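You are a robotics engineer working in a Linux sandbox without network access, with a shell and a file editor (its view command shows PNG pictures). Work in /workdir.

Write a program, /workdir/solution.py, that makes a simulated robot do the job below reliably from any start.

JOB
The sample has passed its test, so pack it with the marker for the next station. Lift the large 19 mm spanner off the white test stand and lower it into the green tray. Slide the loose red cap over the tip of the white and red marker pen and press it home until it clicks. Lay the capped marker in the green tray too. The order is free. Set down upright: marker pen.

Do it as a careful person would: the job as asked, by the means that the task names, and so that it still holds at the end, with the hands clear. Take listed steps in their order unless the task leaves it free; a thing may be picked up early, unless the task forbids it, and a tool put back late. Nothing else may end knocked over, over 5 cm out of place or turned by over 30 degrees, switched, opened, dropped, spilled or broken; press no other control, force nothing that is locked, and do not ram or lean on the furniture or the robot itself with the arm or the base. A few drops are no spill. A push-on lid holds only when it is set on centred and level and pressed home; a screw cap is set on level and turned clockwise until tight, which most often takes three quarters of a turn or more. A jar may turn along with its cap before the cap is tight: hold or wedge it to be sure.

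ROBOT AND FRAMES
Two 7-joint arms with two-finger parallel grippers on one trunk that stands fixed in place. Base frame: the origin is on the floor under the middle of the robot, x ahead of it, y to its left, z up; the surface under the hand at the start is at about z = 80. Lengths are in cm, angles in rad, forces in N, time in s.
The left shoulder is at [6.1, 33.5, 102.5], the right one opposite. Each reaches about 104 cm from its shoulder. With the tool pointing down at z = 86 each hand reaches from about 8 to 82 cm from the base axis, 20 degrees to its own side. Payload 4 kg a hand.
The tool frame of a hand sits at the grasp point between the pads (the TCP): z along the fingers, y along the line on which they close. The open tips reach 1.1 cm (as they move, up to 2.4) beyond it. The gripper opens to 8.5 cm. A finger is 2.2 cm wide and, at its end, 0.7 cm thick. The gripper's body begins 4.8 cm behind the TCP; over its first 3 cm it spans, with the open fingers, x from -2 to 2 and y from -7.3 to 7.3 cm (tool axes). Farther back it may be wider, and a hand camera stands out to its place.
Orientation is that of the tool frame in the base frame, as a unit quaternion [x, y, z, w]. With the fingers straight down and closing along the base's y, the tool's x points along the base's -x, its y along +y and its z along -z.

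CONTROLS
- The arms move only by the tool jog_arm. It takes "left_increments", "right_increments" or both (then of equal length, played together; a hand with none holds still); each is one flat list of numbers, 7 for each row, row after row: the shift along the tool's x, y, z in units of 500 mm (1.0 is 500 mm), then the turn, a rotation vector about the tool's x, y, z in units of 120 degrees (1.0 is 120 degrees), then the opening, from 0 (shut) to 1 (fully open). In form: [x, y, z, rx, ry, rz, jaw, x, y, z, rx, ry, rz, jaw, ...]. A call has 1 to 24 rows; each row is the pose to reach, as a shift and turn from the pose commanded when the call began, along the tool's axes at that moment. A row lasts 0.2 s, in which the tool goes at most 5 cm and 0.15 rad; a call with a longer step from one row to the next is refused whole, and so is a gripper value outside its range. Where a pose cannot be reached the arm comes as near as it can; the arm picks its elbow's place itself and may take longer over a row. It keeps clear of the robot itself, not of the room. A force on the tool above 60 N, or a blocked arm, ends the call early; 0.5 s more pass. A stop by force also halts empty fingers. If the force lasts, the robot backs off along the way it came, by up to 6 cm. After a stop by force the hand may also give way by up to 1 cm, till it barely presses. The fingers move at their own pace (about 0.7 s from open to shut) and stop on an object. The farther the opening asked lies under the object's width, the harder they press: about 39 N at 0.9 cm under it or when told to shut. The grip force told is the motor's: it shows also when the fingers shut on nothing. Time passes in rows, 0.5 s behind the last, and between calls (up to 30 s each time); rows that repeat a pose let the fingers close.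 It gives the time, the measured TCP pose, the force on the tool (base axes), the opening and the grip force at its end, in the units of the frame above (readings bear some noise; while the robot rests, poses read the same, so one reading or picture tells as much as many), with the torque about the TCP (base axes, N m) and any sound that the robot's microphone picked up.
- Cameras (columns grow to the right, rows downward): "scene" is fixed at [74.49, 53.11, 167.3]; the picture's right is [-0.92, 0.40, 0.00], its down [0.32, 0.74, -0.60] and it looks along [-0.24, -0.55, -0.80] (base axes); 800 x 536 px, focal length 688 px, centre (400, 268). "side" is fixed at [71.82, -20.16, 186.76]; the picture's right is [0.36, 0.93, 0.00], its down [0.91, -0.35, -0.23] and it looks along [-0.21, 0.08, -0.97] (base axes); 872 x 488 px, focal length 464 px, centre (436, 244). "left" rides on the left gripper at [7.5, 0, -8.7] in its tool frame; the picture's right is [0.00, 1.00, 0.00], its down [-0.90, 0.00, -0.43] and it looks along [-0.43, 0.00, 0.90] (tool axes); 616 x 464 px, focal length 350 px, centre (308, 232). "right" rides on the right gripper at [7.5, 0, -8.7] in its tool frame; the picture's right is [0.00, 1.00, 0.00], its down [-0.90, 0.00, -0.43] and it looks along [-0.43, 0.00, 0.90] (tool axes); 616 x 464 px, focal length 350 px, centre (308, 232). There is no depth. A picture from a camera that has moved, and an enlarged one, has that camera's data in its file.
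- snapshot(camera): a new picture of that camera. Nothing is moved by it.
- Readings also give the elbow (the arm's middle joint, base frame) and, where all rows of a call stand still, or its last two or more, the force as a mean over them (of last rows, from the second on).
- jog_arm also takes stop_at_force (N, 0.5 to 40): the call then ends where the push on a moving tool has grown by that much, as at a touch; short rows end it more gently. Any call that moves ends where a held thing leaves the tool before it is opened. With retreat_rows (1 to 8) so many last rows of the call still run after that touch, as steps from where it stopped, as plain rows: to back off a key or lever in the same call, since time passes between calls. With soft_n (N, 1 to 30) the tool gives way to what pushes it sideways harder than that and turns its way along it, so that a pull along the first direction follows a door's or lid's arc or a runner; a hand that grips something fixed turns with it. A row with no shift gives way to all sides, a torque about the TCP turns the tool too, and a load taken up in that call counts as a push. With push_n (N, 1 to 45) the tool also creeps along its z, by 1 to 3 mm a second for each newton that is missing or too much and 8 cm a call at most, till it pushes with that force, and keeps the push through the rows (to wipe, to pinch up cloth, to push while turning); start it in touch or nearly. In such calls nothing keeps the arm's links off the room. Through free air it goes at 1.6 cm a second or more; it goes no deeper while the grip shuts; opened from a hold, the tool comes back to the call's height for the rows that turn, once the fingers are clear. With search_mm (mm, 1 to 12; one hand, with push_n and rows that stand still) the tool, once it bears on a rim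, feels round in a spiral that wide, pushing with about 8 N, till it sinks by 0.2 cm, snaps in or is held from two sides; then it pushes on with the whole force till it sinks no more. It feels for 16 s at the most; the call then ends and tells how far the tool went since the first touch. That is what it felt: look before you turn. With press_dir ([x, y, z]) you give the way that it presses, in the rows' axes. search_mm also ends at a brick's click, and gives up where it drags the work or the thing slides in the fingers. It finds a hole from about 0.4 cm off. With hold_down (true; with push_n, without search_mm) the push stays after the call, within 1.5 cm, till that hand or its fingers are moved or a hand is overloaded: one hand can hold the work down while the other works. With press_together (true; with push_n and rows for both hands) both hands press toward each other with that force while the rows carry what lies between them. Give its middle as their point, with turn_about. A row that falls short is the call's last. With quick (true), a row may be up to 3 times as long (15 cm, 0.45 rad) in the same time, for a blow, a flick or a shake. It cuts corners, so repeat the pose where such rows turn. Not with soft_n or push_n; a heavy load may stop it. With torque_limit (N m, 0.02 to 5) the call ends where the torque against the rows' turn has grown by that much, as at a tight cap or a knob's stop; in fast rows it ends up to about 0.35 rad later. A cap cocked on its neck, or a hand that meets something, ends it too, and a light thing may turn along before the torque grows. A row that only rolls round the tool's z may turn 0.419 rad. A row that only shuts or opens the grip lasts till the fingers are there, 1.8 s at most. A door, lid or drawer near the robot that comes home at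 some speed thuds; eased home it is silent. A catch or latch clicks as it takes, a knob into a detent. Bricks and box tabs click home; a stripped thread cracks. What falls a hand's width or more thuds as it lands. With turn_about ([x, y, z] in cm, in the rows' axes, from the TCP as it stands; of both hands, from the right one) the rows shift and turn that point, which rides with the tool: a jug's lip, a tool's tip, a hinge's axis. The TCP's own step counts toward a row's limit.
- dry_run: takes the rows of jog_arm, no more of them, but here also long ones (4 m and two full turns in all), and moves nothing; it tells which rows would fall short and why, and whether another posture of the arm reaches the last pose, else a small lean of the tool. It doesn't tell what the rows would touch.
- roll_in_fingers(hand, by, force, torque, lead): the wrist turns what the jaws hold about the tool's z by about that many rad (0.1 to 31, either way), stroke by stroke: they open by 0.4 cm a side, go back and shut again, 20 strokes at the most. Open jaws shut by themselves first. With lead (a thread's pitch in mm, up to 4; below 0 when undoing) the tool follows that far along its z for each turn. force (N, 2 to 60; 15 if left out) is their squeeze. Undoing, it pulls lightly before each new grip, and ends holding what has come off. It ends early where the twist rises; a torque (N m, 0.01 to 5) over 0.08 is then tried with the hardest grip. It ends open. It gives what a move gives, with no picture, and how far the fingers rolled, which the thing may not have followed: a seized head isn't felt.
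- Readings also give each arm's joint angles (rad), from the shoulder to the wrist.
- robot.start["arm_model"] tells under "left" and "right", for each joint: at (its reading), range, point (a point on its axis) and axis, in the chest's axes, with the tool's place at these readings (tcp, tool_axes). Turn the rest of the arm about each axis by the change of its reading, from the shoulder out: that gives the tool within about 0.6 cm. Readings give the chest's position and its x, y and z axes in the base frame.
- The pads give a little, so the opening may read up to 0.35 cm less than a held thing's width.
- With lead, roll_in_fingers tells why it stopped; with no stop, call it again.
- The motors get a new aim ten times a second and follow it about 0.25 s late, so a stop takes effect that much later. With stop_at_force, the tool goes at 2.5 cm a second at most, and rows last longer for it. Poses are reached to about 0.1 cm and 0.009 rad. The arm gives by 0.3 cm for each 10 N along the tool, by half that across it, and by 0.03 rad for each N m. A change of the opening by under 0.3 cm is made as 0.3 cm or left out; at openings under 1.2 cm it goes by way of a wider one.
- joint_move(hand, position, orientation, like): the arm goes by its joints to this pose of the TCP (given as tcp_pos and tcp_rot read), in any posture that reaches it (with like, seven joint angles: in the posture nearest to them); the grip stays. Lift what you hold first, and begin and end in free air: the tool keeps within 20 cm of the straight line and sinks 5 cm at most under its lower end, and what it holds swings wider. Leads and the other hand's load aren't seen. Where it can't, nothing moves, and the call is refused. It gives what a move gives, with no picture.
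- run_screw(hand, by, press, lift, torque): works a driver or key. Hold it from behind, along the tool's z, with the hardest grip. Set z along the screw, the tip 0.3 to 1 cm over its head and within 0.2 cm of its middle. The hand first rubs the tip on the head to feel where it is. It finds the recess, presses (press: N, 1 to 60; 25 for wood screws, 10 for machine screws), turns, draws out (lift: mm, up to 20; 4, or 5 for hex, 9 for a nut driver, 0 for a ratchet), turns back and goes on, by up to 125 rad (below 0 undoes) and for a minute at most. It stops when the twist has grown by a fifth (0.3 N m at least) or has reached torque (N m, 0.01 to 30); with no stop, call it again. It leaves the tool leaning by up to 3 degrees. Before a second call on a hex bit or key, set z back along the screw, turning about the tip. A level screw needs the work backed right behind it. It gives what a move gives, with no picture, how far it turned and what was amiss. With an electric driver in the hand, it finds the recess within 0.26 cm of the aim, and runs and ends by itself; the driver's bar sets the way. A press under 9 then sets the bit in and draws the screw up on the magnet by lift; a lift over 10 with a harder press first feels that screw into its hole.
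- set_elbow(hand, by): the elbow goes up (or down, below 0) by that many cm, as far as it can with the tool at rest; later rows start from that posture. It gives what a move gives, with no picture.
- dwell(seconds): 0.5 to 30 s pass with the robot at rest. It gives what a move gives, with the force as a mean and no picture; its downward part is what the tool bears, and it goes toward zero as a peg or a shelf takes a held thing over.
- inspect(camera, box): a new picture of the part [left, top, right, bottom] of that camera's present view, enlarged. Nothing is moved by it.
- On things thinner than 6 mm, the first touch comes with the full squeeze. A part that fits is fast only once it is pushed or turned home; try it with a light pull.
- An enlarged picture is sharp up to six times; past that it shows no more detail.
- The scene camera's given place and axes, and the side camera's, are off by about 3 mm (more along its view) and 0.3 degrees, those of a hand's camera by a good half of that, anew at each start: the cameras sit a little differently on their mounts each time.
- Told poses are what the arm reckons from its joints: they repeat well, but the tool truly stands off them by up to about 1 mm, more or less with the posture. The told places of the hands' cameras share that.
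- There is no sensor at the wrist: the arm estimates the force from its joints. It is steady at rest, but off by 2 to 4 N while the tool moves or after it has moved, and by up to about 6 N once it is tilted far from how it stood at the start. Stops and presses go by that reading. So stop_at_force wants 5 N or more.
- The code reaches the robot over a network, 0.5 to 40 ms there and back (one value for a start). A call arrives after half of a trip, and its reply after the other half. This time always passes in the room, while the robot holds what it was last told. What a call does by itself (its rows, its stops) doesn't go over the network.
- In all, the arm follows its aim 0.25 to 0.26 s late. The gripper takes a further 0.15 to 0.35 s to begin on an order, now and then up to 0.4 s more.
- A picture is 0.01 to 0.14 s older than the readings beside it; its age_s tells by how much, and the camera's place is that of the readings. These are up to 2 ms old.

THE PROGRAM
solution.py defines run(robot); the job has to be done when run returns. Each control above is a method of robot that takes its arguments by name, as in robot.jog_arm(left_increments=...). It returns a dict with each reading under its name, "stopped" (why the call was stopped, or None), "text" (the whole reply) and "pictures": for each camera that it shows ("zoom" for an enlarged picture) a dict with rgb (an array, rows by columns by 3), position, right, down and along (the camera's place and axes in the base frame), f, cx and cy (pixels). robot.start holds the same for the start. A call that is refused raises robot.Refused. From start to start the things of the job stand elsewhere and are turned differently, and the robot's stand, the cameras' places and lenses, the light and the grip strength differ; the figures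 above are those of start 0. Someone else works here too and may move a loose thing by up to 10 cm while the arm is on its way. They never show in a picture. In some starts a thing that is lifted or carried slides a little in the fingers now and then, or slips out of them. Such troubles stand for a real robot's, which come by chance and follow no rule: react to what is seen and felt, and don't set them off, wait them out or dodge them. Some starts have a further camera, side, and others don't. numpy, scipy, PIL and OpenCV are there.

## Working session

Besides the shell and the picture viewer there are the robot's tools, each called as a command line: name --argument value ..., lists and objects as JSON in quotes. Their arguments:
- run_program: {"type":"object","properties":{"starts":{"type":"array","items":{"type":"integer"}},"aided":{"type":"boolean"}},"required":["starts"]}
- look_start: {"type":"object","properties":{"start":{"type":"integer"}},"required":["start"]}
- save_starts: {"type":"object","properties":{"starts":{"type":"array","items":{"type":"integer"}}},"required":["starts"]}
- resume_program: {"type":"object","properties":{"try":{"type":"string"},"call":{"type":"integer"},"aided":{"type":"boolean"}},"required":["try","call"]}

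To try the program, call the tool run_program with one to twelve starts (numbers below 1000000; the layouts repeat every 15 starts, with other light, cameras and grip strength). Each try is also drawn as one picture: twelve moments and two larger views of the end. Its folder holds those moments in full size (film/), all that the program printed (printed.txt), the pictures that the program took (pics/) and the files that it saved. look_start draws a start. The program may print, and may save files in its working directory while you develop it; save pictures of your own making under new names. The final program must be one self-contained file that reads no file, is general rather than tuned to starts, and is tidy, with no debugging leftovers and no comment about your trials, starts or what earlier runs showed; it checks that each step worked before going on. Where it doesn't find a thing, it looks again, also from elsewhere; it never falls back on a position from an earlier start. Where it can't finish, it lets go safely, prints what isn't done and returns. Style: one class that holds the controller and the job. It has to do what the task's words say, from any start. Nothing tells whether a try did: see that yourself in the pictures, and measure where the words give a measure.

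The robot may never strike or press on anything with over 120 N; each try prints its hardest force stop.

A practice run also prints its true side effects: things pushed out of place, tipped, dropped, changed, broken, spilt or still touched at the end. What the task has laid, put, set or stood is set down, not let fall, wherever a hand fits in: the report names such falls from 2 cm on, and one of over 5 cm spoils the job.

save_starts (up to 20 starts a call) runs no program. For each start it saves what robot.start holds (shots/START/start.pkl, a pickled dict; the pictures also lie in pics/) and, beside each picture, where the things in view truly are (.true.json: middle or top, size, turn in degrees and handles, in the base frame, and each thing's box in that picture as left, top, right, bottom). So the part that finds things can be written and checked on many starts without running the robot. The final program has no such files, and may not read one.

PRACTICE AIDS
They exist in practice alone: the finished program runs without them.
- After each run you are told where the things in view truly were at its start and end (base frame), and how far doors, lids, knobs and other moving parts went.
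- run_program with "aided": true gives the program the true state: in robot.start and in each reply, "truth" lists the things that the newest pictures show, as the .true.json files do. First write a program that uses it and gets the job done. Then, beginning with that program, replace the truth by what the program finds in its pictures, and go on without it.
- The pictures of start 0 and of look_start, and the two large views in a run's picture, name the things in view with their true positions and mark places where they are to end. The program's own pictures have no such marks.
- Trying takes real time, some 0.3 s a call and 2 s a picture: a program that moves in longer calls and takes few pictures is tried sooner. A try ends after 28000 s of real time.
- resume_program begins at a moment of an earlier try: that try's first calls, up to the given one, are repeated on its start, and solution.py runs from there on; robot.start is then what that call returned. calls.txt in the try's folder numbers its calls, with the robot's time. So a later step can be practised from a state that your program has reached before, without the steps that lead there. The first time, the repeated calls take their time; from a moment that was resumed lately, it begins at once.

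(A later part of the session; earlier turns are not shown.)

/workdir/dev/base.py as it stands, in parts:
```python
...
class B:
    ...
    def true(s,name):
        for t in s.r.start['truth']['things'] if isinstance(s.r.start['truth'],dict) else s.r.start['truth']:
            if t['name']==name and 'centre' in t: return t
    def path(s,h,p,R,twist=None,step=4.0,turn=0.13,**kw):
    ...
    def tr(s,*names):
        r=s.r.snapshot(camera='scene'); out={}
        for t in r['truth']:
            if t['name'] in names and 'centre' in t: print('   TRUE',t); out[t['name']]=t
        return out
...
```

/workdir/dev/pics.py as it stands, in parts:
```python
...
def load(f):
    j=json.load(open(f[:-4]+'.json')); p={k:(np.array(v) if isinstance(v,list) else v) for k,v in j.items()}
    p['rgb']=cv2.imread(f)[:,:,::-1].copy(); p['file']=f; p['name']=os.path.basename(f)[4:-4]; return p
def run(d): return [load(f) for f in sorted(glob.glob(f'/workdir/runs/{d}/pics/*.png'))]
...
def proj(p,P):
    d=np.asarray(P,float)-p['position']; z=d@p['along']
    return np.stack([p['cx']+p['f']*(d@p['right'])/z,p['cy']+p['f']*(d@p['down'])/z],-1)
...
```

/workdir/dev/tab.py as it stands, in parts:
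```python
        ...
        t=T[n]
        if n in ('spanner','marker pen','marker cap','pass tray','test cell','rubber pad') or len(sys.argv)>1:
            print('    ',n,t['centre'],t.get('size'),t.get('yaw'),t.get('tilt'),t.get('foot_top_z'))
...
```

View /workdir/dev/m.png

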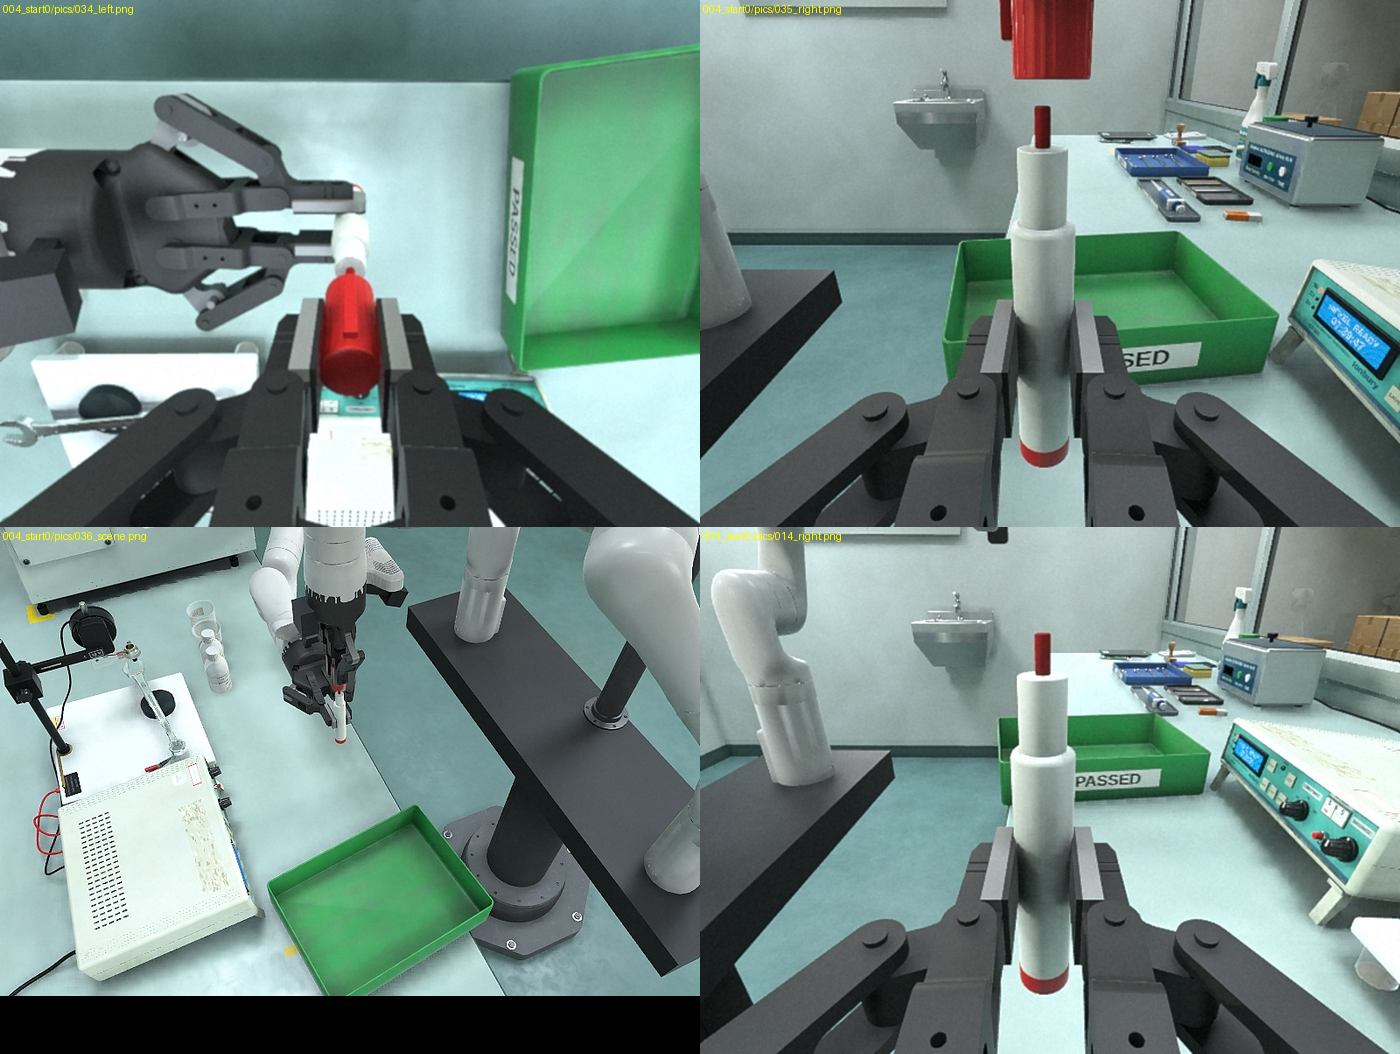

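```bash
mkdir -p /workdir/src; cd /workdir; cat > src/a_head.py <<'EOF'
"""Cap the marker and pack it, with the spanner, into the green tray.

Lengths are in cm. A pose is a 4 x 4 matrix. A thing's x axis is its long one: toward
the marker's tip, the cap's closed end or the spanner's open jaw. The capped marker is
called the pen.
"""
from itertools import product

import cv2
import numpy as np
from numpy.linalg import inv, norm
from scipy import fft, ndimage
from scipy.spatial.distance import cdist
from scipy.spatial.transform import Rotation

X, Y, Z = np.eye(3)
BENCH = 80.0
AREA = np.array([[30.0, -65.0], [100.0, 75.0]])     # the part of the room that is searched
RED, GREEN, PLAIN = range(3)                        # what an outline encloses

# Round things as cylinders along x: from, to, radius, colour.
BARREL = [(-5.9, -5.1, 0.9, RED), (-5.1, 2.8, 0.9, PLAIN)]
ROUND = {
    "marker": BARREL + [(2.8, 4.9, 0.65, PLAIN), (4.9, 5.9, 0.2, RED)],
    "pen": BARREL + [(2.9, 7.3, 0.9, RED)],
    "cap": [(-2.2, 2.2, 0.9, RED)],
}
RADIUS = 0.9
TRAY = np.array([13.5, 10.0, 6.0])                  # half length, half width, height
TRAY_FLOOR = 0.4


def unit(v):
    return v / np.maximum(norm(v, axis=-1, keepdims=True), 1e-9)


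def pose(place=(0, 0, 0), turn=(0, 0, 0)):
    """The pose (or poses) of a place and a rotation vector."""
    rotation = Rotation.from_rotvec(turn).as_matrix()
    result = np.zeros(np.broadcast_shapes(np.shape(place)[:-1], rotation.shape[:-2]) + (4, 4))
    result[..., :3, :3], result[..., :3, 3], result[..., 3, 3] = rotation, place, 1
    return result


def turned(axis, degrees):
    return pose(turn=np.multiply.outer(np.radians(degrees), axis))


def carried(poses, points):
    """Points given in the frame of each pose, in the frame that the poses are given in."""
    return points @ np.swapaxes(poses[..., :3, :3], -1, -2) + poses[..., None, :3, 3]


def project(picture, points):
    """Pixel places of points (not a number behind the camera), and pixels per cm there."""
    local = (points - picture["position"]) @ picture["axes"]
    scale = picture["f"] / np.where(local[..., 2:] > 1, local[..., 2:], np.nan)
    return local[..., :2] * scale + (picture["cx"] - 0.5, picture["cy"] - 0.5), scale


def sample(image, pixels):
    """The image's values at a 2-D array of pixel places; not a number outside it."""
    pixels = np.nan_to_num(pixels, nan=-9).astype(np.float32)
    return cv2.remap(image, pixels, None, cv2.INTER_LINEAR, borderValue=(np.nan,) * 4)


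def outline(name):
    """Points, tangents and colours along a thing's edges, anticlockwise as seen from +z."""
    strokes = []

    def line(a, b, colour, count):
        strokes.append((np.linspace(a, b, count + 1), colour))

    def arc(centre, first, second, start, end, colour, count):
        angles = np.radians(np.linspace(start, end, count + 1))[:, None]
        strokes.append((centre + first * np.cos(angles) + second * np.sin(angles), colour))

    for start, end, radius, colour in ROUND.get(name, ()):
        count = 4 + int(1.5 * (end - start))
        line((start, -radius, 0), (end, -radius, 0), colour, count)
        line((end, radius, 0), (start, radius, 0), colour, count)
        if colour == RED:
            for (s, way), side in product(((start, -1), (end, 1)), (-1, 1)):
                arc(s * X, side * radius * Z, way * radius * Y, -80, 80, RED, 2 + int(4 * radius))
    if name == "spanner":
        for side in (-1, 1):
            line((-10, 0.6 * side, 0), (0, 0.76 * side, 0), PLAIN, 14)
            line((0, 0.76 * side, 0), (8, 0.85 * side, 0), PLAIN, 11)
            arc(10.75 * X, 2.03 * X, 2.03 * side * Y, 50, 140, PLAIN, 9)
        arc(-11.45 * X, 1.45 * X, 1.45 * Y, 40, 320, PLAIN, 16)
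        arc(-11.45 * X, 1.02 * X, 1.02 * Y, 0, 360, PLAIN, 10)
    if name == "tray":
        corners = np.array([(1, 1), (-1, 1), (-1, -1), (1, -1)]) * TRAY[:2]
        for i, height in product(range(4), (0, TRAY[2])):
            line((*corners[i - 1], height), (*corners[i], height), GREEN, 12)
    return (np.vstack([(p[1:] + p[:-1]) / 2 for p, _ in strokes]),
            np.vstack([unit(p[1:] - p[:-1]) for p, _ in strokes]),
            np.concatenate([[colour] * (len(p) - 1) for p, colour in strokes]))


OUTLINES = {name: outline(name) for name in (*ROUND, "spanner", "tray")}
EOF
cat > dev/per.py <<'EOF'
exec(open('/workdir/src/a_head.py').read())
class P:
    def __init__(self): self.random=np.random.default_rng(0)
    @staticmethod
    def prepared(picture):
        """A picture with layers of redness, greenness, brightness and hue."""
        r, g, b = cv2.split(cv2.GaussianBlur(picture["rgb"].astype(np.float32), (0, 0), 0.7))
        layers = cv2.merge([np.clip((r - np.maximum(g, b)) / (r + 40) * 2, 0, 1),
                            np.clip((g - np.maximum(r, b)) / (g + 30) * 5 - 0.2, 0, 1),
                            np.log(r + g + b + 60), 2 * np.log((g + 20) / (r + 20))])
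        axes = np.column_stack([picture[key] for key in ("right", "down", "along")])
        return dict(picture, layers=layers, axes=axes)

    @staticmethod
    def match(name, poses, picture, reach):
        """How well the thing's outline, at each pose, lies on the picture's edges (0 to 1)."""
        points, tangents, colours = OUTLINES[name]
        if name in ROUND:
            eye = carried(inv(poses), picture["position"][None])[:, 0]
            poses = poses @ pose(turn=np.outer(np.arctan2(-eye[:, 1], eye[:, 2]), X))
        pixels, scale = project(picture, carried(poses, points))
        along = unit(project(picture, carried(poses, points + 0.1 * tangents))[0] - pixels)
        along *= 0.7 + reach * scale * np.resize((0.3, 1.0, 0.6), len(points))[:, None]
        across = along[..., ::-1] * (-1, 1)
        steps = [sample(picture["layers"], pixels - d) - sample(picture["layers"], pixels + d)
                 for d in (across, along)]
        edge, clutter = (norm(step[..., 2:], axis=-1) for step in steps)
        plain = edge / (edge + 0.1) - clutter / (clutter + 0.1)
        fits = np.choose(colours, (steps[0][..., RED], steps[0][..., GREEN], plain))
        return np.nan_to_num(fits).mean(axis=1)

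    def fit(self, name, guess, pictures, spread, reach=0.6, rounds=14):
        """The pose near the guess that fits the pictures best, and its match in each."""
        spread = np.array(spread, float) * np.repeat((1, np.pi / 180), 3)
        mean, cover = np.zeros(6), np.eye(6)
        for step in np.geomspace(reach, 0.12, rounds):
            draws = self.random.multivariate_normal(mean, cover, 160)
            draws[0] = mean
            poses = guess @ pose((draws * spread)[:, :3], (draws * spread)[:, 3:])
            scores = sum(self.match(name, poses, picture, step) for picture in pictures)
            best = draws[np.argsort(0.002 * (draws ** 2).sum(axis=1) - scores)[:20]]
            cover = 0.3 * cover + 0.7 * (best - mean).T @ (best - mean) / len(best)
            mean = best.mean(axis=0)
        found = guess @ pose((mean * spread)[:3], (mean * spread)[3:])
        return found, np.array([self.match(name, found[None], p, 0.3)[0] for p in pictures])

    def blobs(self, pictures, colour, height):
        """Where patches of a colour would be if they were at that height."""
        places = []
        for picture in pictures:
            mask = (picture["layers"][..., colour] > 0.4).astype(np.uint8)
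            _, _, stats, centres = cv2.connectedComponentsWithStats(mask)
            for area, centre in zip(stats[1:, cv2.CC_STAT_AREA], centres[1:]):
                offset = (centre + 0.5 - (picture["cx"], picture["cy"])) / picture["f"]
                ray = picture["axes"] @ (*offset, 1)
                depth = (height - picture["position"][2]) / ray[2]
                place = picture["position"] + depth * ray
                area *= (depth / picture["f"]) ** 2
                sized = 0.3 < area < 30 if colour == RED else area > 60
                if depth > 0 and sized and (AREA[0] < place[:2]).all() and (place[:2] < AREA[1]).all():
                    places.append(place)
        return places

    def spanner_guesses(self, pictures, height):
        cell = 0.4
        grid = np.stack(np.meshgrid(*map(np.arange, *AREA, (cell, cell)), height, indexing="ij"), -1)[:, :, 0]
        field, views = 0, 0
        for picture in pictures:
            flat = sample(picture["layers"], project(picture, grid)[0])[..., 2:]
            slope = np.gradient(flat, axis=0) + 1j * np.gradient(flat, axis=1)
            edges = (slope ** 2).sum(axis=-1) / ((abs(slope) ** 2).sum(axis=-1) + 0.05 ** 2)
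            field, views = field + np.nan_to_num(edges), views + np.isfinite(edges)
        field = fft.fft2((field / np.sqrt(np.maximum(views, 1))).astype(np.complex64))
        points, tangents, _ = OUTLINES["spanner"]
        headings = np.arange(0, 360, 3)
        scores = []
        for heading in headings:
            spin = np.exp(1j * np.radians(heading))
            places = points @ (1, 1j, 0) * spin / cell
            stencil = np.zeros_like(field)
            np.add.at(stencil, (np.rint(places.real).astype(int), np.rint(places.imag).astype(int)),
                      -(tangents @ (1, 1j, 0) * spin) ** 2)
            scores.append(fft.ifft2(field * fft.fft2(stencil).conj()).real)
        best = np.max(scores, axis=0)
        peaks = np.argwhere(best == ndimage.maximum_filter(best, 9))
        peaks = peaks[np.argsort(-best[tuple(peaks.T)])[:8]]
        which = np.argmax(scores, axis=0)
        self.dbg=best
        return [pose(grid[i, j]) @ turned(Z, headings[which[i, j]]) for i, j in peaks]
EOF
cat > dev/t2.py <<'EOF'
import sys,time,json; sys.path.insert(0,'/workdir/dev')
from per import *
import pics as PP
def truth(s):
    out={}
    for c in ('scene','side','left','right'):
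        try:
            for t in json.load(open(f'/workdir/shots/{s%15}/pics/000_{c}.true.json'))['things']:
                if 'centre' in t: out[t['name']]=t
        except FileNotFoundError: pass
    return out
def show(T): return np.round(T[:3,3],2), round(np.degrees(np.arctan2(T[1,0],T[0,0])),1), round(np.degrees(np.arcsin(np.clip(T[2,0],-1,1))),1)
if __name__=='__main__':
  p=P()
  for s in map(int,sys.argv[1:]):
    pcs=[p.prepared(x) for x in PP.run(f'009_start{s}')]; tr=truth(s)
    print('start',s,[x['name'] for x in pcs])
    for name,key in (('cap','marker cap'),('marker','marker pen'),('tray','pass tray'),('spanner','spanner')):
        t0=time.time()
        if name=='cap': G=[pose(b)@turned(Y,-90) for b in p.blobs(pcs,RED,82.2)]; sp=(0,.4,.4,0,0,0); reach=.6
        if name=='marker': G=[pose(b)@turned(Z,a)@pose((5.5,0,0)) for b in p.blobs(pcs,RED,80.9) for a in range(0,360,5)]; sp=(.4,.4,0,0,0,3); reach=.6
        if name=='tray': G=[pose((b[0]+dx,b[1]+dy,80))@turned(Z,a) for b in p.blobs(pcs,GREEN,83) for a in range(0,180,15) for dx in (0,) for dy in (0,)]; sp=(2.5,2.5,0,0,0,8); reach=4
        if name=='spanner': G=[g for h in (80.6,82.3,84,85.7) for g in p.spanner_guesses(pcs,h)]; sp=(.4,.3,.5,0,0,1.5); reach=.5
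        G=np.array(G); t1=time.time()
        sc=sum(p.match(name,G,x,reach) for x in pcs); t2=time.time()
        keep=[]
        for i in np.argsort(-sc):
            if all(norm(G[i][:3,3]-G[k][:3,3])>3 or G[i][:3,0]@G[k][:3,0]<.8 for k in keep): keep.append(i)
            if len(keep)==3: break
        print(' ',name,len(G),'true',tr[key]['centre'],tr[key]['yaw'],'t %.1f %.1f'%(t1-t0,t2-t1))
        for i in keep[:2]:
            t0=time.time(); T,m=p.fit(name,G[i],pcs,sp,reach)
            print('     %.2f'%sc[i],*show(T),'%.2f'%m.sum(),np.round(m,2),'%.1fs'%(time.time()-t0))
EOF
python3 dev/t2.py 0 7
```

```text
start 0 ['left', 'right', 'scene', 'side', 'right', 'left', 'right', 'left', 'left', 'scene']
  cap 33 true [55.9, -17.0, 82.2] -90.0 t 0.0 0.0
     3.99 [ 55.87 -16.87  82.2 ] 0.0 90.0 3.28 [0.53 0.11 0.4  0.25 0.52 0.   0.52 0.55 0.   0.4 ] 0.2s
     1.54 [55.8 -6.7 82.2] 0.0 90.0 1.24 [0.17 0.03 0.19 0.06 0.11 0.11 0.18 0.19 0.   0.19] 0.3s
  marker 2376 true [61.9, -6.9, 80.9] -90.0 t 0.1 0.7
     3.27 [61.87 -6.75 80.9 ] 0.2 0.0 3.11 [0.26 0.17 0.21 0.21 0.52 0.44 0.55 0.53 0.   0.21] 0.6s
     1.41 [61.91 -6.76 80.9 ] -0.0 0.0 3.08 [0.25 0.17 0.2  0.2  0.54 0.44 0.55 0.53 0.   0.2 ] 0.6s
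  tray 96 true [56.3, 21.8, 83.0] 8.0 t 0.0 0.0
     4.64 [56.36 21.88 80.  ] 7.6 0.0 1.89 [0.33 0.   0.14 0.21 0.   0.3  0.06 0.37 0.36 0.12] 0.5s
     3.49 [56.36 21.88 80.  ] -172.5 0.0 1.89 [0.33 0.   0.14 0.21 0.   0.3  0.06 0.37 0.36 0.12] 0.6s
  spanner 32 true [78.2, -27.9, 85.6] -82.0 t 1.1 0.0
     2.03 [57.65 12.34 80.91] -173.0 0.0 2.06 [0.26 0.   0.31 0.31 0.   0.19 0.28 0.23 0.17 0.31] 0.5s
     1.91 [57.89 11.31 84.03] -172.8 0.0 1.98 [0.21 0.   0.35 0.29 0.   0.05 0.34 0.21 0.19 0.34] 0.5s
start 7 ['left', 'right', 'scene', 'side', 'right', 'left', 'right', 'left', 'left', 'scene']
  cap 39 true [50.9, -12.0, 82.2] -90.0 t 0.0 0.0
     3.69 [ 50.97 -12.02  82.2 ] 0.0 90.0 2.91 [0.57 0.53 0.09 0.4  0.23 0.   0.41 0.58 0.   0.09] 0.3s
     1.38 [51.87 -2.18 82.2 ] 0.0 90.0 1.09 [0.14 0.09 0.08 0.21 0.07 0.15 0.17 0.1  0.   0.09] 0.3s
  marker 2880 true [56.9, -1.9, 80.9] -90.0 t 0.1 0.8
     3.49 [56.85 -1.92 80.9 ] -0.2 0.0 3.58 [0.37 0.43 0.25 0.38 0.46 0.57 0.4  0.48 0.   0.25] 0.6s
     1.99 [56.78 -1.94 80.9 ] -179.8 0.0 2.36 [0.25 0.22 0.24 0.28 0.25 0.3  0.25 0.32 0.   0.24] 0.6s/workdir/dev/per.py:71: RuntimeWarning: invalid value encountered in divide
  edges = (slope ** 2).sum(axis=-1) / ((abs(slope) ** 2).sum(axis=-1) + 0.05 ** 2)
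Traceback (most recent call last):
  File "/workdir/dev/t2.py", line 30, in <module>
    print(' ',name,len(G),'true',tr[key]['centre'],tr[key]['yaw'],'t %.1f %.1f'%(t1-t0,t2-t1))
                                 ~~^^^^^
KeyError: 'pass tray'
```

```bash
cd /workdir; cat > dev/t3.py <<'EOF'
import sys; sys.path.insert(0,'/workdir/dev')
from t2 import *
p=P(); ims=[]
for s in map(int,sys.argv[1:]):
    pcs=[p.prepared(x) for x in PP.run(f'009_start{s}')]; t=truth(s)['spanner']
    T=pose(t['centre'])@turned(Z,t['yaw'])
    print(s,np.round([p.match('spanner',T[None],x,.3)[0] for x in pcs],2))
    F,m=p.fit('spanner',T,pcs,(.4,.3,.5,0,0,1.5),.5); print(show(F),t['centre'],np.round(m,2),m.sum())
    for x in [pcs[i] for i in (2,3,4,6,7,1) if i<len(pcs)]:
        a,b=np.meshgrid(np.arange(-15,15,.05),np.arange(-4,4,.05))
        g=carried(F,np.stack([a,b,0*a],-1))
        im=cv2.remap(x['rgb'],np.nan_to_num(project(x,g)[0]).astype(np.float32),None,cv2.INTER_CUBIC)
        for q in OUTLINES['spanner'][0]: cv2.circle(im,(int((q[0]+15)*20),int((q[1]+4)*20)),1,(255,0,0),-1)
        ims.append(im)
PP.grid(ims,2,700)
EOF
python3 dev/t3.py 0 7
```

```text
0 [0.   0.23 0.05 0.17 0.   0.   0.27 0.11 0.   0.05]
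(array([ 77.98, -27.95,  86.16]), np.float64(-82.2), np.float64(0.0)) [78.2, -27.9, 85.6] [0.01 0.33 0.23 0.2  0.   0.   0.28 0.08 0.   0.23] 1.3760948
7 [-0.01  0.31  0.09  0.1   0.    0.    0.23  0.16  0.    0.08]
(array([ 73.51, -23.81,  84.91]), np.float64(-82.7), np.float64(0.0)) [73.2, -22.9, 85.6] [0.03 0.21 0.31 0.13 0.   0.   0.18 0.17 0.   0.31] 1.3268719
```

View /workdir/dev/m.png

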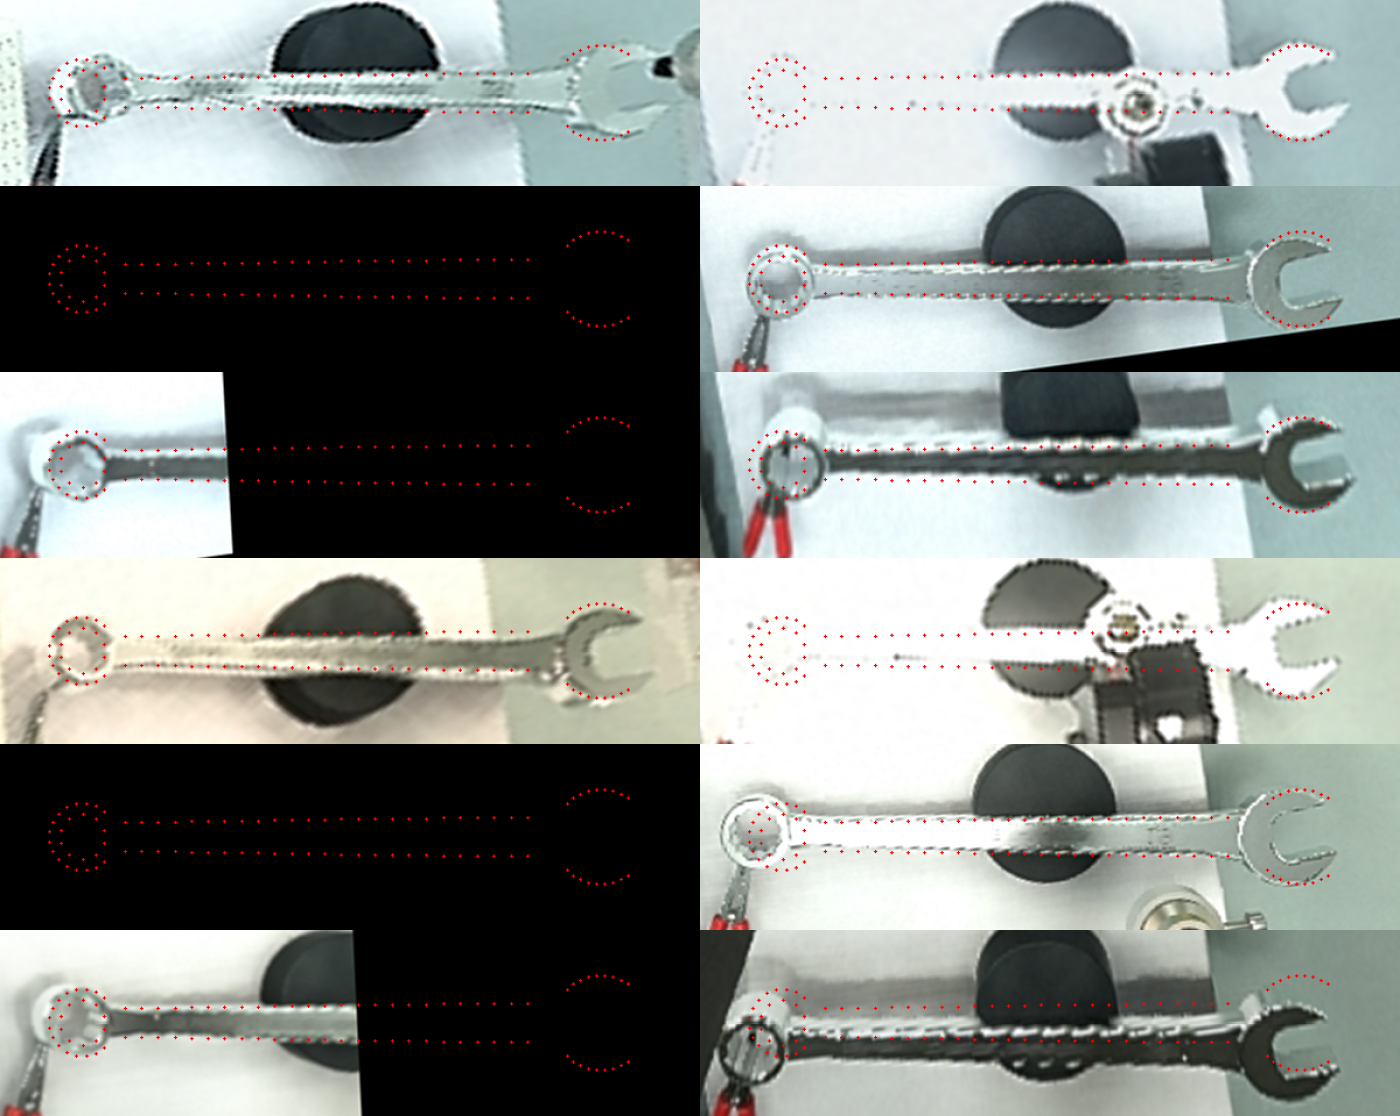

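```bash
cd /workdir; python3 - <<'EOF'
s=open('src/a_head.py').read()
i=s.index('def outline(name)')
s=s[:i]+'''def outline(name):
    """Points, tangents, colours and part numbers along a thing's edges.

    The edges run anticlockwise round what they enclose, as seen from the thing's +z.
    """
    def arc(centre, first, second, start, end, count):
        angles = np.radians(np.linspace(start, end, count + 1))[:, None]
        return centre + first * np.cos(angles) + second * np.sin(angles)

    parts = []
    for start, end, radius, colour in ROUND.get(name, ()):
        edge = np.linspace((start, -radius, 0), (end, -radius, 0), 5 + int(1.5 * (end - start)))
        strokes = [edge, edge[::-1] * (1, -1, 1)]
        if colour == RED:
            strokes += [arc(s * X, side * radius * Z, way * radius * Y, -80, 80, 2 + int(4 * radius))
                        for (s, way), side in product(((start, -1), (end, 1)), (-1, 1))]
        parts.append((colour, strokes))
    if name == "spanner":
        shaft = np.linspace((-10, 0.57, 0.2), (8, 0.8, 0.2), 21)
        jaw = arc(np.array([10.75, 0, 0.3]), 1.9 * X, 1.9 * Y, 50, 140, 10)
        ring = arc(np.array([-11.45, 0, 0.5]), 1.25 * X, 1.25 * Y, 0, 360, 20)
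        parts = [(PLAIN, [shaft]), (PLAIN, [shaft * (1, -1, 1)]),
                 (PLAIN, [jaw, jaw * (1, -1, 1)]), (PLAIN, [ring])]
    if name == "tray":
        corners = np.array([(1, 1), (-1, 1), (-1, -1), (1, -1)]) * TRAY[:2]
        parts = [(GREEN, [np.linspace((*corners[i - 1], z), (*corners[i], z), 13) for z in (0, TRAY[2])])
                 for i in range(4)]
    rows = [((a + b) / 2, unit(b - a), colour, number)
            for number, (colour, strokes) in enumerate(parts)
            for stroke in strokes for a, b in zip(stroke, stroke[1:])]
    return [np.array(column) for column in zip(*rows)]


OUTLINES = {name: outline(name) for name in (*ROUND, "spanner", "tray")}


def prepared(picture):
    """A picture with its layers: redness, greenness and the doubled direction of its edges."""
    r, g, b = cv2.split(cv2.GaussianBlur(picture["rgb"].astype(np.float32), (0, 0), 0.7))
    shades = cv2.merge([np.log(r + g + b + 60), np.log((g + 20) / (r + 20))])
    slope = np.gradient(shades, axis=1) + 1j * np.gradient(shades, axis=0)
    edges = (slope ** 2).sum(axis=-1) / ((abs(slope) ** 2).sum(axis=-1) + 0.025 ** 2)
    layers = np.dstack([np.clip(2 * (r - np.maximum(g, b)) / (r + 40), 0, 1),
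                        np.clip(8 * (g - np.maximum(r, b)) / (g + 30) - 0.5, 0, 1),
                        edges.real, edges.imag]).astype(np.float32)
    axes = np.column_stack([picture[key] for key in ("right", "down", "along")])
    return dict(picture, layers={0: layers}, axes=axes)


def blurred(picture, pixels):
    """The picture's layers blurred by about so many pixels, and the blur that was used."""
    blur = 2.0 ** np.clip(np.round(np.log2(pixels)), 0, 5)
    if blur not in picture["layers"]:
        picture["layers"][blur] = cv2.GaussianBlur(picture["layers"][0], (0, 0), blur)
    return picture["layers"][blur], blur


def evidence(name, poses, picture, slack):
    """How well each outline point, at each pose, lies on an edge of its kind (up to 1)."""
    points, tangents, colours, _ = OUTLINES[name]
    if name in ROUND:
        eye = carried(inv(poses), picture["position"][None])[:, 0]
        poses = poses @ pose(turn=np.outer(np.arctan2(-eye[:, 1], eye[:, 2]), X))
    pixels = project(picture, carried(poses, points))
    along = unit(project(picture, carried(poses, points + 0.1 * tangents)) - pixels)
    distance = np.median(norm(poses[:, :3, 3] - picture["position"], axis=1))
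    layers, blur = blurred(picture, slack * picture["f"] / distance)
    across = along[..., ::-1] * (-1, 1)
    step = sample(layers, pixels - 1.5 * blur * across) - sample(layers, pixels + 1.5 * blur * across)
    edge = sample(layers, pixels)[..., 2:] @ (1, -1j) * (across @ (1, 1j)) ** 2
    return np.nan_to_num(np.choose(colours, (step[..., RED], step[..., GREEN], edge.real * blur ** 0.3)))


def combined(parts):
    """One score from those of a thing's parts, which is high only where all are seen."""
    return np.mean([np.sqrt(np.maximum(part, 0) + 0.02) for part in parts], axis=0) ** 2 - 0.02


def match(name, poses, pictures, slack=0.1):
    fits = sum(evidence(name, poses, picture, slack) for picture in pictures)
    parts = OUTLINES[name][3]
    return combined([fits[:, parts == part].mean(axis=1) for part in np.unique(parts)])


def fit(name, guess, pictures, spread, slack=0.4):
    """The pose near the guess that matches best; spread is per axis, in cm and degrees."""
    random = np.random.default_rng(0)
    spread = np.array(spread) * np.repeat((1, np.pi / 180), 3)
    mean, cover = np.zeros(6), np.eye(6)
    for step in np.geomspace(slack, 0.05, 14):
        draws = random.multivariate_normal(mean, cover, 160)
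        scores = match(name, guess @ pose(*np.hsplit(draws * spread, 2)), pictures, step)
        best = draws[np.argsort(0.002 * (draws ** 2).sum(axis=1) - scores)[:20]]
        cover = 0.3 * cover + 0.7 * (best - mean).T @ (best - mean) / len(best)
        mean = best.mean(axis=0)
    return guess @ pose(*np.hsplit(mean * spread, 2))


def level_grid(cell, height):
    axes = [np.arange(low, high, cell) for low, high in AREA.T]
    return np.stack(np.meshgrid(*axes, height, indexing="ij"), axis=-1)


def patches(pictures, colour, height):
    """Where the patches of a colour would be if they were at that height."""
    places = []
    for picture in pictures:
        mask = (picture["layers"][0][..., colour] > 0.4).astype(np.uint8)
        _, _, stats, centres = cv2.connectedComponentsWithStats(mask)
        for area, centre in zip(stats[1:, cv2.CC_STAT_AREA], centres[1:]):
            ray = picture["axes"] @ (*(centre + 0.5 - (picture["cx"], picture["cy"])), picture["f"])
            size = (height - picture["position"][2]) / ray[2]
            place = picture["position"] + size * ray
            sized = 0.3 < area * size ** 2 < 30 if colour == RED else area * size ** 2 > 60
            if size > 0 and sized and (np.clip(place[:2], *AREA) == place[:2]).all():
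                places.append(place)
    return places


def spanner_guesses(pictures, height, cell=0.4):
    """The level poses at that height where the edges of all pictures best form a spanner."""
    grid = level_grid(cell, height)[:, :, 0]
    field = 0
    for picture in pictures:
        pixels = project(picture, grid)
        layers, _ = blurred(picture, 0.15 * picture["f"] / max(picture["position"][2] - height, 5))
        edges = sample(layers, pixels)[..., 2:] @ (1, 1j)
        normal = np.sqrt(edges).conj()
        slope = [(normal * (np.gradient(pixels, axis=i) @ (1, 1j))).real for i in (0, 1)]
        field = field + np.nan_to_num(abs(edges) * np.exp(2j * np.arctan2(slope[1], slope[0])))
    size = [fft.next_fast_len(n) for n in field.shape]
    spectrum = fft.fft2(field.astype(np.complex64), size)
    points, tangents, _, parts = OUTLINES["spanner"]
    headings = np.arange(0, 360, 3)
    scores = []
    for spin in np.exp(1j * np.radians(headings)):
        places = np.round(points @ (1, 1j, 0) * spin / cell)
        stencils = np.zeros((parts.max() + 1, *size), np.complex64)
        np.add.at(stencils, (parts, places.real.astype(int), places.imag.astype(int)),
                  -(tangents @ (1, 1j, 0) * spin) ** 2 / np.bincount(parts)[parts])
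        scores.append(combined(fft.ifft2(spectrum * fft.fft2(stencils).conj()).real))
    scores = np.array(scores)[:, :len(grid), :grid.shape[1]]
    best = scores.max(axis=0)
    peaks = np.argwhere(best == ndimage.maximum_filter(best, 9))
    peaks = peaks[np.argsort(-best[tuple(peaks.T)])[:6]]
    return [pose(grid[i, j]) @ turned(Z, headings[scores[:, i, j].argmax()]) for i, j in peaks]
'''
s=s.replace('''    """Pixel places of points (not a number behind the camera), and pixels per cm there."""''','''    """Pixel places of points; not a number behind the camera."""''').replace('''picture["cy"] - 0.5), scale''','''picture["cy"] - 0.5)''')
open('src/a_head.py','w').write(s)
EOF
cat > dev/t2.py <<'EOF'
import sys,time,json,glob; sys.path.insert(0,'/workdir/dev')
exec(open('/workdir/src/a_head.py').read())
import pics as PP
def truth(s):
    out={}
    for f in glob.glob(f'/workdir/shots/{s%15}/pics/*.true.json'):
        for t in json.load(open(f))['things']:
            if 'centre' in t: out[t['name']]=t
            elif t['name']=='pass tray': out.setdefault('pass tray',dict(t,centre=t['top']))
    return out
def show(T): return '%.2f %.2f %.2f yaw %.1f el %.1f'%(*T[:3,3],np.degrees(np.arctan2(T[1,0],T[0,0])),np.degrees(np.arcsin(np.clip(T[2,0],-1,1))))
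def load(run):
    out=[];seen=set()
    for x in PP.run(run):
        k=tuple(np.round(x['position'],1))+(round(x['f']),)
        if k not in seen: seen.add(k); out.append(prepared(x))
    return out
if __name__=='__main__':
  for s in map(int,sys.argv[2:]):
    pcs=load(f'009_start{s}'); tr=truth(s)
    print('start',s,len(pcs))
    for name,key in (('cap','marker cap'),('marker','marker pen'),('tray','pass tray'),('spanner','spanner')):
        if name[0] not in sys.argv[1]: continue
        t0=time.time()
        if name=='cap': G=[pose(b)@turned(Y,-90) for b in patches(pcs,RED,82.2)]; sp=(0,.4,.4,0,0,0); reach=.4
        if name=='marker': G=[pose(b)@turned(Z,a)@pose((5.5,0,0)) for b in patches(pcs,RED,80.9) for a in range(0,360,5)]; sp=(.4,.4,0,0,0,3); reach=.4
        if name=='tray': G=[pose((b[0],b[1],80))@turned(Z,a) for b in patches(pcs,GREEN,83) for a in range(0,180,15)]; sp=(2.5,2.5,0,0,0,8); reach=2
        if name=='spanner': G=[g for h in (80.8,82.5,84.2,85.9) for g in spanner_guesses(pcs,h)]; sp=(.4,.3,.5,0,0,1.5); reach=.3
        G=np.array(G); t1=time.time()
        sc=match(name,G,pcs,reach); t2=time.time()
        keep=[]
        for i in np.argsort(-sc):
            if all(norm(G[i][:3,3]-G[k][:3,3])>5 or abs(G[i][:3,0]@G[k][:3,0])<.8 for k in keep): keep.append(i)
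            if len(keep)==3: break
        print(' ',name,len(G),'true',*[tr.get(key,{}).get(k) for k in('centre','yaw')],'t %.1f %.1f'%(t1-t0,t2-t1))
        for i in keep[:2]:
            t0=time.time(); T=fit(name,G[i],pcs,sp,reach)
            print('     %.2f'%sc[i],show(T),'%.2f'%match(name,T[None],pcs)[0],np.round([match(name,T[None],[x])[0] for x in pcs],2),'%.1fs'%(time.time()-t0))
EOF
python3 dev/t2.py s 0 1 4 7 11 13
```

```text
start 0 9
  spanner 24 true [78.2, -27.9, 85.6] -82.0 t 1.9 0.0
     2.34 56.86 11.67 80.99 yaw 1.7 el 0.0 2.21 [0.32 0.01 0.36 0.34 0.   0.22 0.34 0.26 0.29] 0.3s
     2.12 56.92 11.71 85.51 yaw -0.0 el 0.0 2.15 [0.29 0.   0.17 0.39 0.   0.21 0.33 0.39 0.27] 0.3s
start 1 9
  spanner 24 true [83.2, -17.9, 85.6] -82.0 t 2.5 0.0
     2.08 67.97 36.22 80.40 yaw 176.7 el 0.0 1.90 [0.27 0.   0.44 0.31 0.   0.1  0.   0.37 0.35] 0.3s
     1.67 78.69 14.00 79.77 yaw 86.6 el 0.0 1.55 [0.36 0.   0.16 0.08 0.   0.   0.22 0.46 0.19] 0.3s
start 4 9
  spanner 24 true [78.2, -22.9, 85.6] -82.0 t 2.8 0.0
     2.18 62.32 24.10 82.29 yaw 88.3 el 0.0 2.00 [0.22 0.   0.35 0.28 0.   0.28 0.09 0.28 0.31] 0.3s
     1.91 78.09 -22.70 85.83 yaw -82.1 el 0.0 1.98 [0.   0.51 0.31 0.28 0.   0.   0.48 0.26 0.  ] 0.3s
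start 7 9
  spanner 24 true [73.2, -22.9, 85.6] -82.0 t 2.3 0.0
     2.22 59.27 28.03 81.77 yaw -17.7 el 0.0 2.19 [0.44 0.   0.33 0.23 0.   0.21 0.   0.48 0.45] 0.3s
     1.95 54.36 29.86 80.44 yaw -11.5 el 0.0 1.77 [0.28 0.   0.38 0.27 0.   0.25 0.   0.27 0.28] 0.3s
start 11 9
  spanner 24 true [73.2, -22.9, 85.6] -82.0 t 2.7 0.0
     2.54 50.79 4.43 79.84 yaw -4.3 el 0.0 2.63 [0.33 0.32 0.26 0.28 0.13 0.35 0.23 0.36 0.3 ] 0.3s
     2.07 67.89 6.62 83.82 yaw 98.9 el 0.0 1.84 [0.41 0.25 0.16 0.22 0.   0.   0.18 0.32 0.21] 0.3s
start 13 9
  spanner 24 true [83.2, -27.9, 85.6] -82.0 t 2.3 0.0
     2.23 66.96 23.55 79.86 yaw -27.4 el 0.0 2.18 [0.3  0.11 0.54 0.34 0.   0.14 0.01 0.33 0.35] 0.3s
     1.81 61.49 25.52 84.15 yaw -16.5 el 0.0 1.61 [0.25 0.   0.41 0.25 0.   0.09 0.   0.29 0.36] 0.3s
```

```bash
cd /workdir; cat > dev/t3.py <<'EOF'
import sys; sys.path.insert(0,'/workdir/dev')
from t2 import *
pcs=load('009_start13'); ims=[]
for x in (pcs[2],pcs[6],pcs[7]):
    L=x['layers'][0]; e=L[...,2]+1j*L[...,3]
    hsv=np.dstack([np.angle(e)%(2*np.pi)*180/np.pi,np.ones(e.shape),abs(e)]).astype(np.float32)
    ims+=[x['rgb'],(cv2.cvtColor(hsv,cv2.COLOR_HSV2RGB)*255).astype(np.uint8)]
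PP.grid(ims,2,620)
EOF
python3 dev/t3.py
```

```text
(no output)
```

View /workdir/dev/m.png

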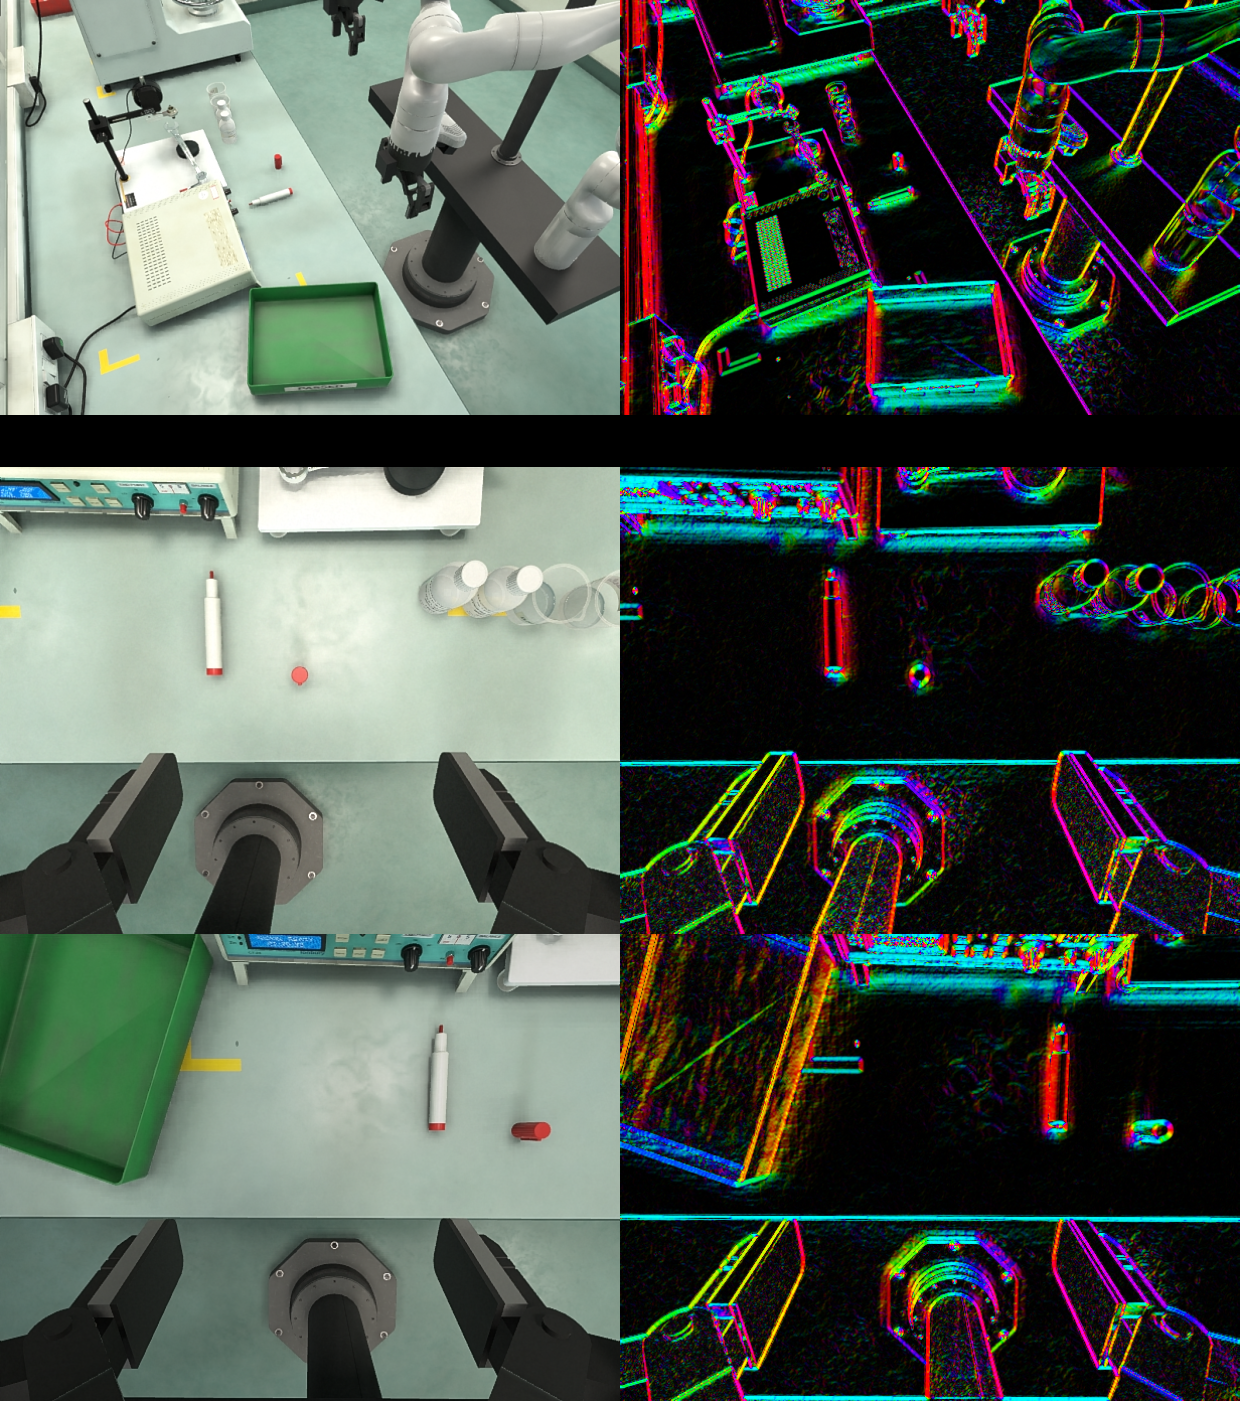

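```bash
cd /workdir; python3 - <<'EOF'
s=open('src/a_head.py').read()
s=s.replace('''    slope = np.gradient(shades, axis=1) + 1j * np.gradient(shades, axis=0)
    edges = (slope ** 2).sum(axis=-1) / ((abs(slope) ** 2).sum(axis=-1) + 0.025 ** 2)
''','''    shades -= cv2.GaussianBlur(shades, (0, 0), 2.5)
    slope = np.gradient(shades, axis=1) + 1j * np.gradient(shades, axis=0)
    power = (abs(slope) ** 2).sum(axis=-1).astype(np.float32)
    edges = (slope ** 2).sum(axis=-1) / (power / 2 + cv2.GaussianBlur(power, (0, 0), 2.5) + 0.015 ** 2)
''')
s=s.replace('''        jaw = arc(np.array([10.75, 0, 0.3]), 1.9 * X, 1.9 * Y, 50, 140, 10)
''','''        jaw = arc(np.array([10.75, 0, 0.3]), 1.9 * X, 1.9 * Y, 50, 160, 10)
        root = arc(np.array([11.15, 0, 0.3]), X, Y, 125, 235, 7)
''').replace("[jaw, jaw * (1, -1, 1)]","[jaw, jaw * (1, -1, 1), root]")
s=s.replace("return np.mean([np.sqrt(np.maximum(part, 0) + 0.02) for part in parts], axis=0) ** 2 - 0.02","return np.exp(np.mean([np.log(np.maximum(part, 0) + 0.05) for part in parts], axis=0)) - 0.05")
open('src/a_head.py','w').write(s)
EOF
python3 dev/t2.py s 0 1 4 7 11 13 | grep -v '^start'
```

```text
  spanner 24 true [78.2, -27.9, 85.6] -82.0 t 2.5 0.0
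     1.22 57.07 11.71 85.60 yaw -0.4 el 0.0 1.24 [0.2  0.   0.08 0.13 0.   0.13 0.24 0.23 0.19] 0.3s
     1.21 77.98 -28.01 85.76 yaw -82.2 el 0.0 1.28 [0.02 0.41 0.18 0.18 0.   0.   0.29 0.11 0.  ] 0.3s
  spanner 24 true [83.2, -17.9, 85.6] -82.0 t 2.2 0.0
     0.94 49.86 14.43 79.78 yaw 98.1 el 0.0 1.14 [0.17 0.   0.09 0.2  0.02 0.18 0.1  0.17 0.19] 0.3s
     0.93 66.84 36.39 80.12 yaw -17.7 el 0.0 1.00 [0.11 0.   0.23 0.09 0.   0.08 0.   0.17 0.25] 0.3s
  spanner 24 true [78.2, -22.9, 85.6] -82.0 t 2.0 0.0
     1.36 78.10 -22.73 85.85 yaw -82.1 el 0.0 1.44 [0.   0.3  0.23 0.2  0.   0.   0.38 0.17 0.  ] 0.3s
     1.04 63.31 24.41 85.61 yaw 82.0 el 0.0 1.04 [0.1  0.   0.16 0.15 0.   0.18 0.02 0.21 0.21] 0.3s
  spanner 24 true [73.2, -22.9, 85.6] -82.0 t 1.9 0.0
     1.20 73.15 -22.88 85.76 yaw -82.1 el 0.0 1.24 [0.01 0.46 0.08 0.17 0.   0.   0.25 0.16 0.  ] 0.3s
     0.97 40.51 0.32 79.76 yaw 82.3 el 0.0 1.11 [0.17 0.05 0.08 0.19 0.1  0.16 0.07 0.15 0.05] 0.3s
  spanner 24 true [73.2, -22.9, 85.6] -82.0 t 1.9 0.0
     1.22 73.54 -22.93 85.09 yaw -81.8 el 0.0 1.68 [0.14 0.52 0.27 0.19 0.   0.   0.32 0.15 0.  ] 0.3s
     1.08 52.48 4.54 85.27 yaw -169.9 el 0.0 1.22 [0.21 0.18 0.19 0.19 0.   0.09 0.11 0.21 0.  ] 0.3s
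  spanner 24 true [83.2, -27.9, 85.6] -82.0 t 2.0 0.0
     1.00 67.04 23.28 85.92 yaw -26.9 el 0.0 0.95 [0.15 0.01 0.24 0.12 0.   0.06 0.   0.16 0.17] 0.3s
     0.99 49.98 6.68 79.71 yaw -98.0 el 0.0 1.06 [0.15 0.12 0.15 0.13 0.05 0.11 0.12 0.13 0.08] 0.3s
```

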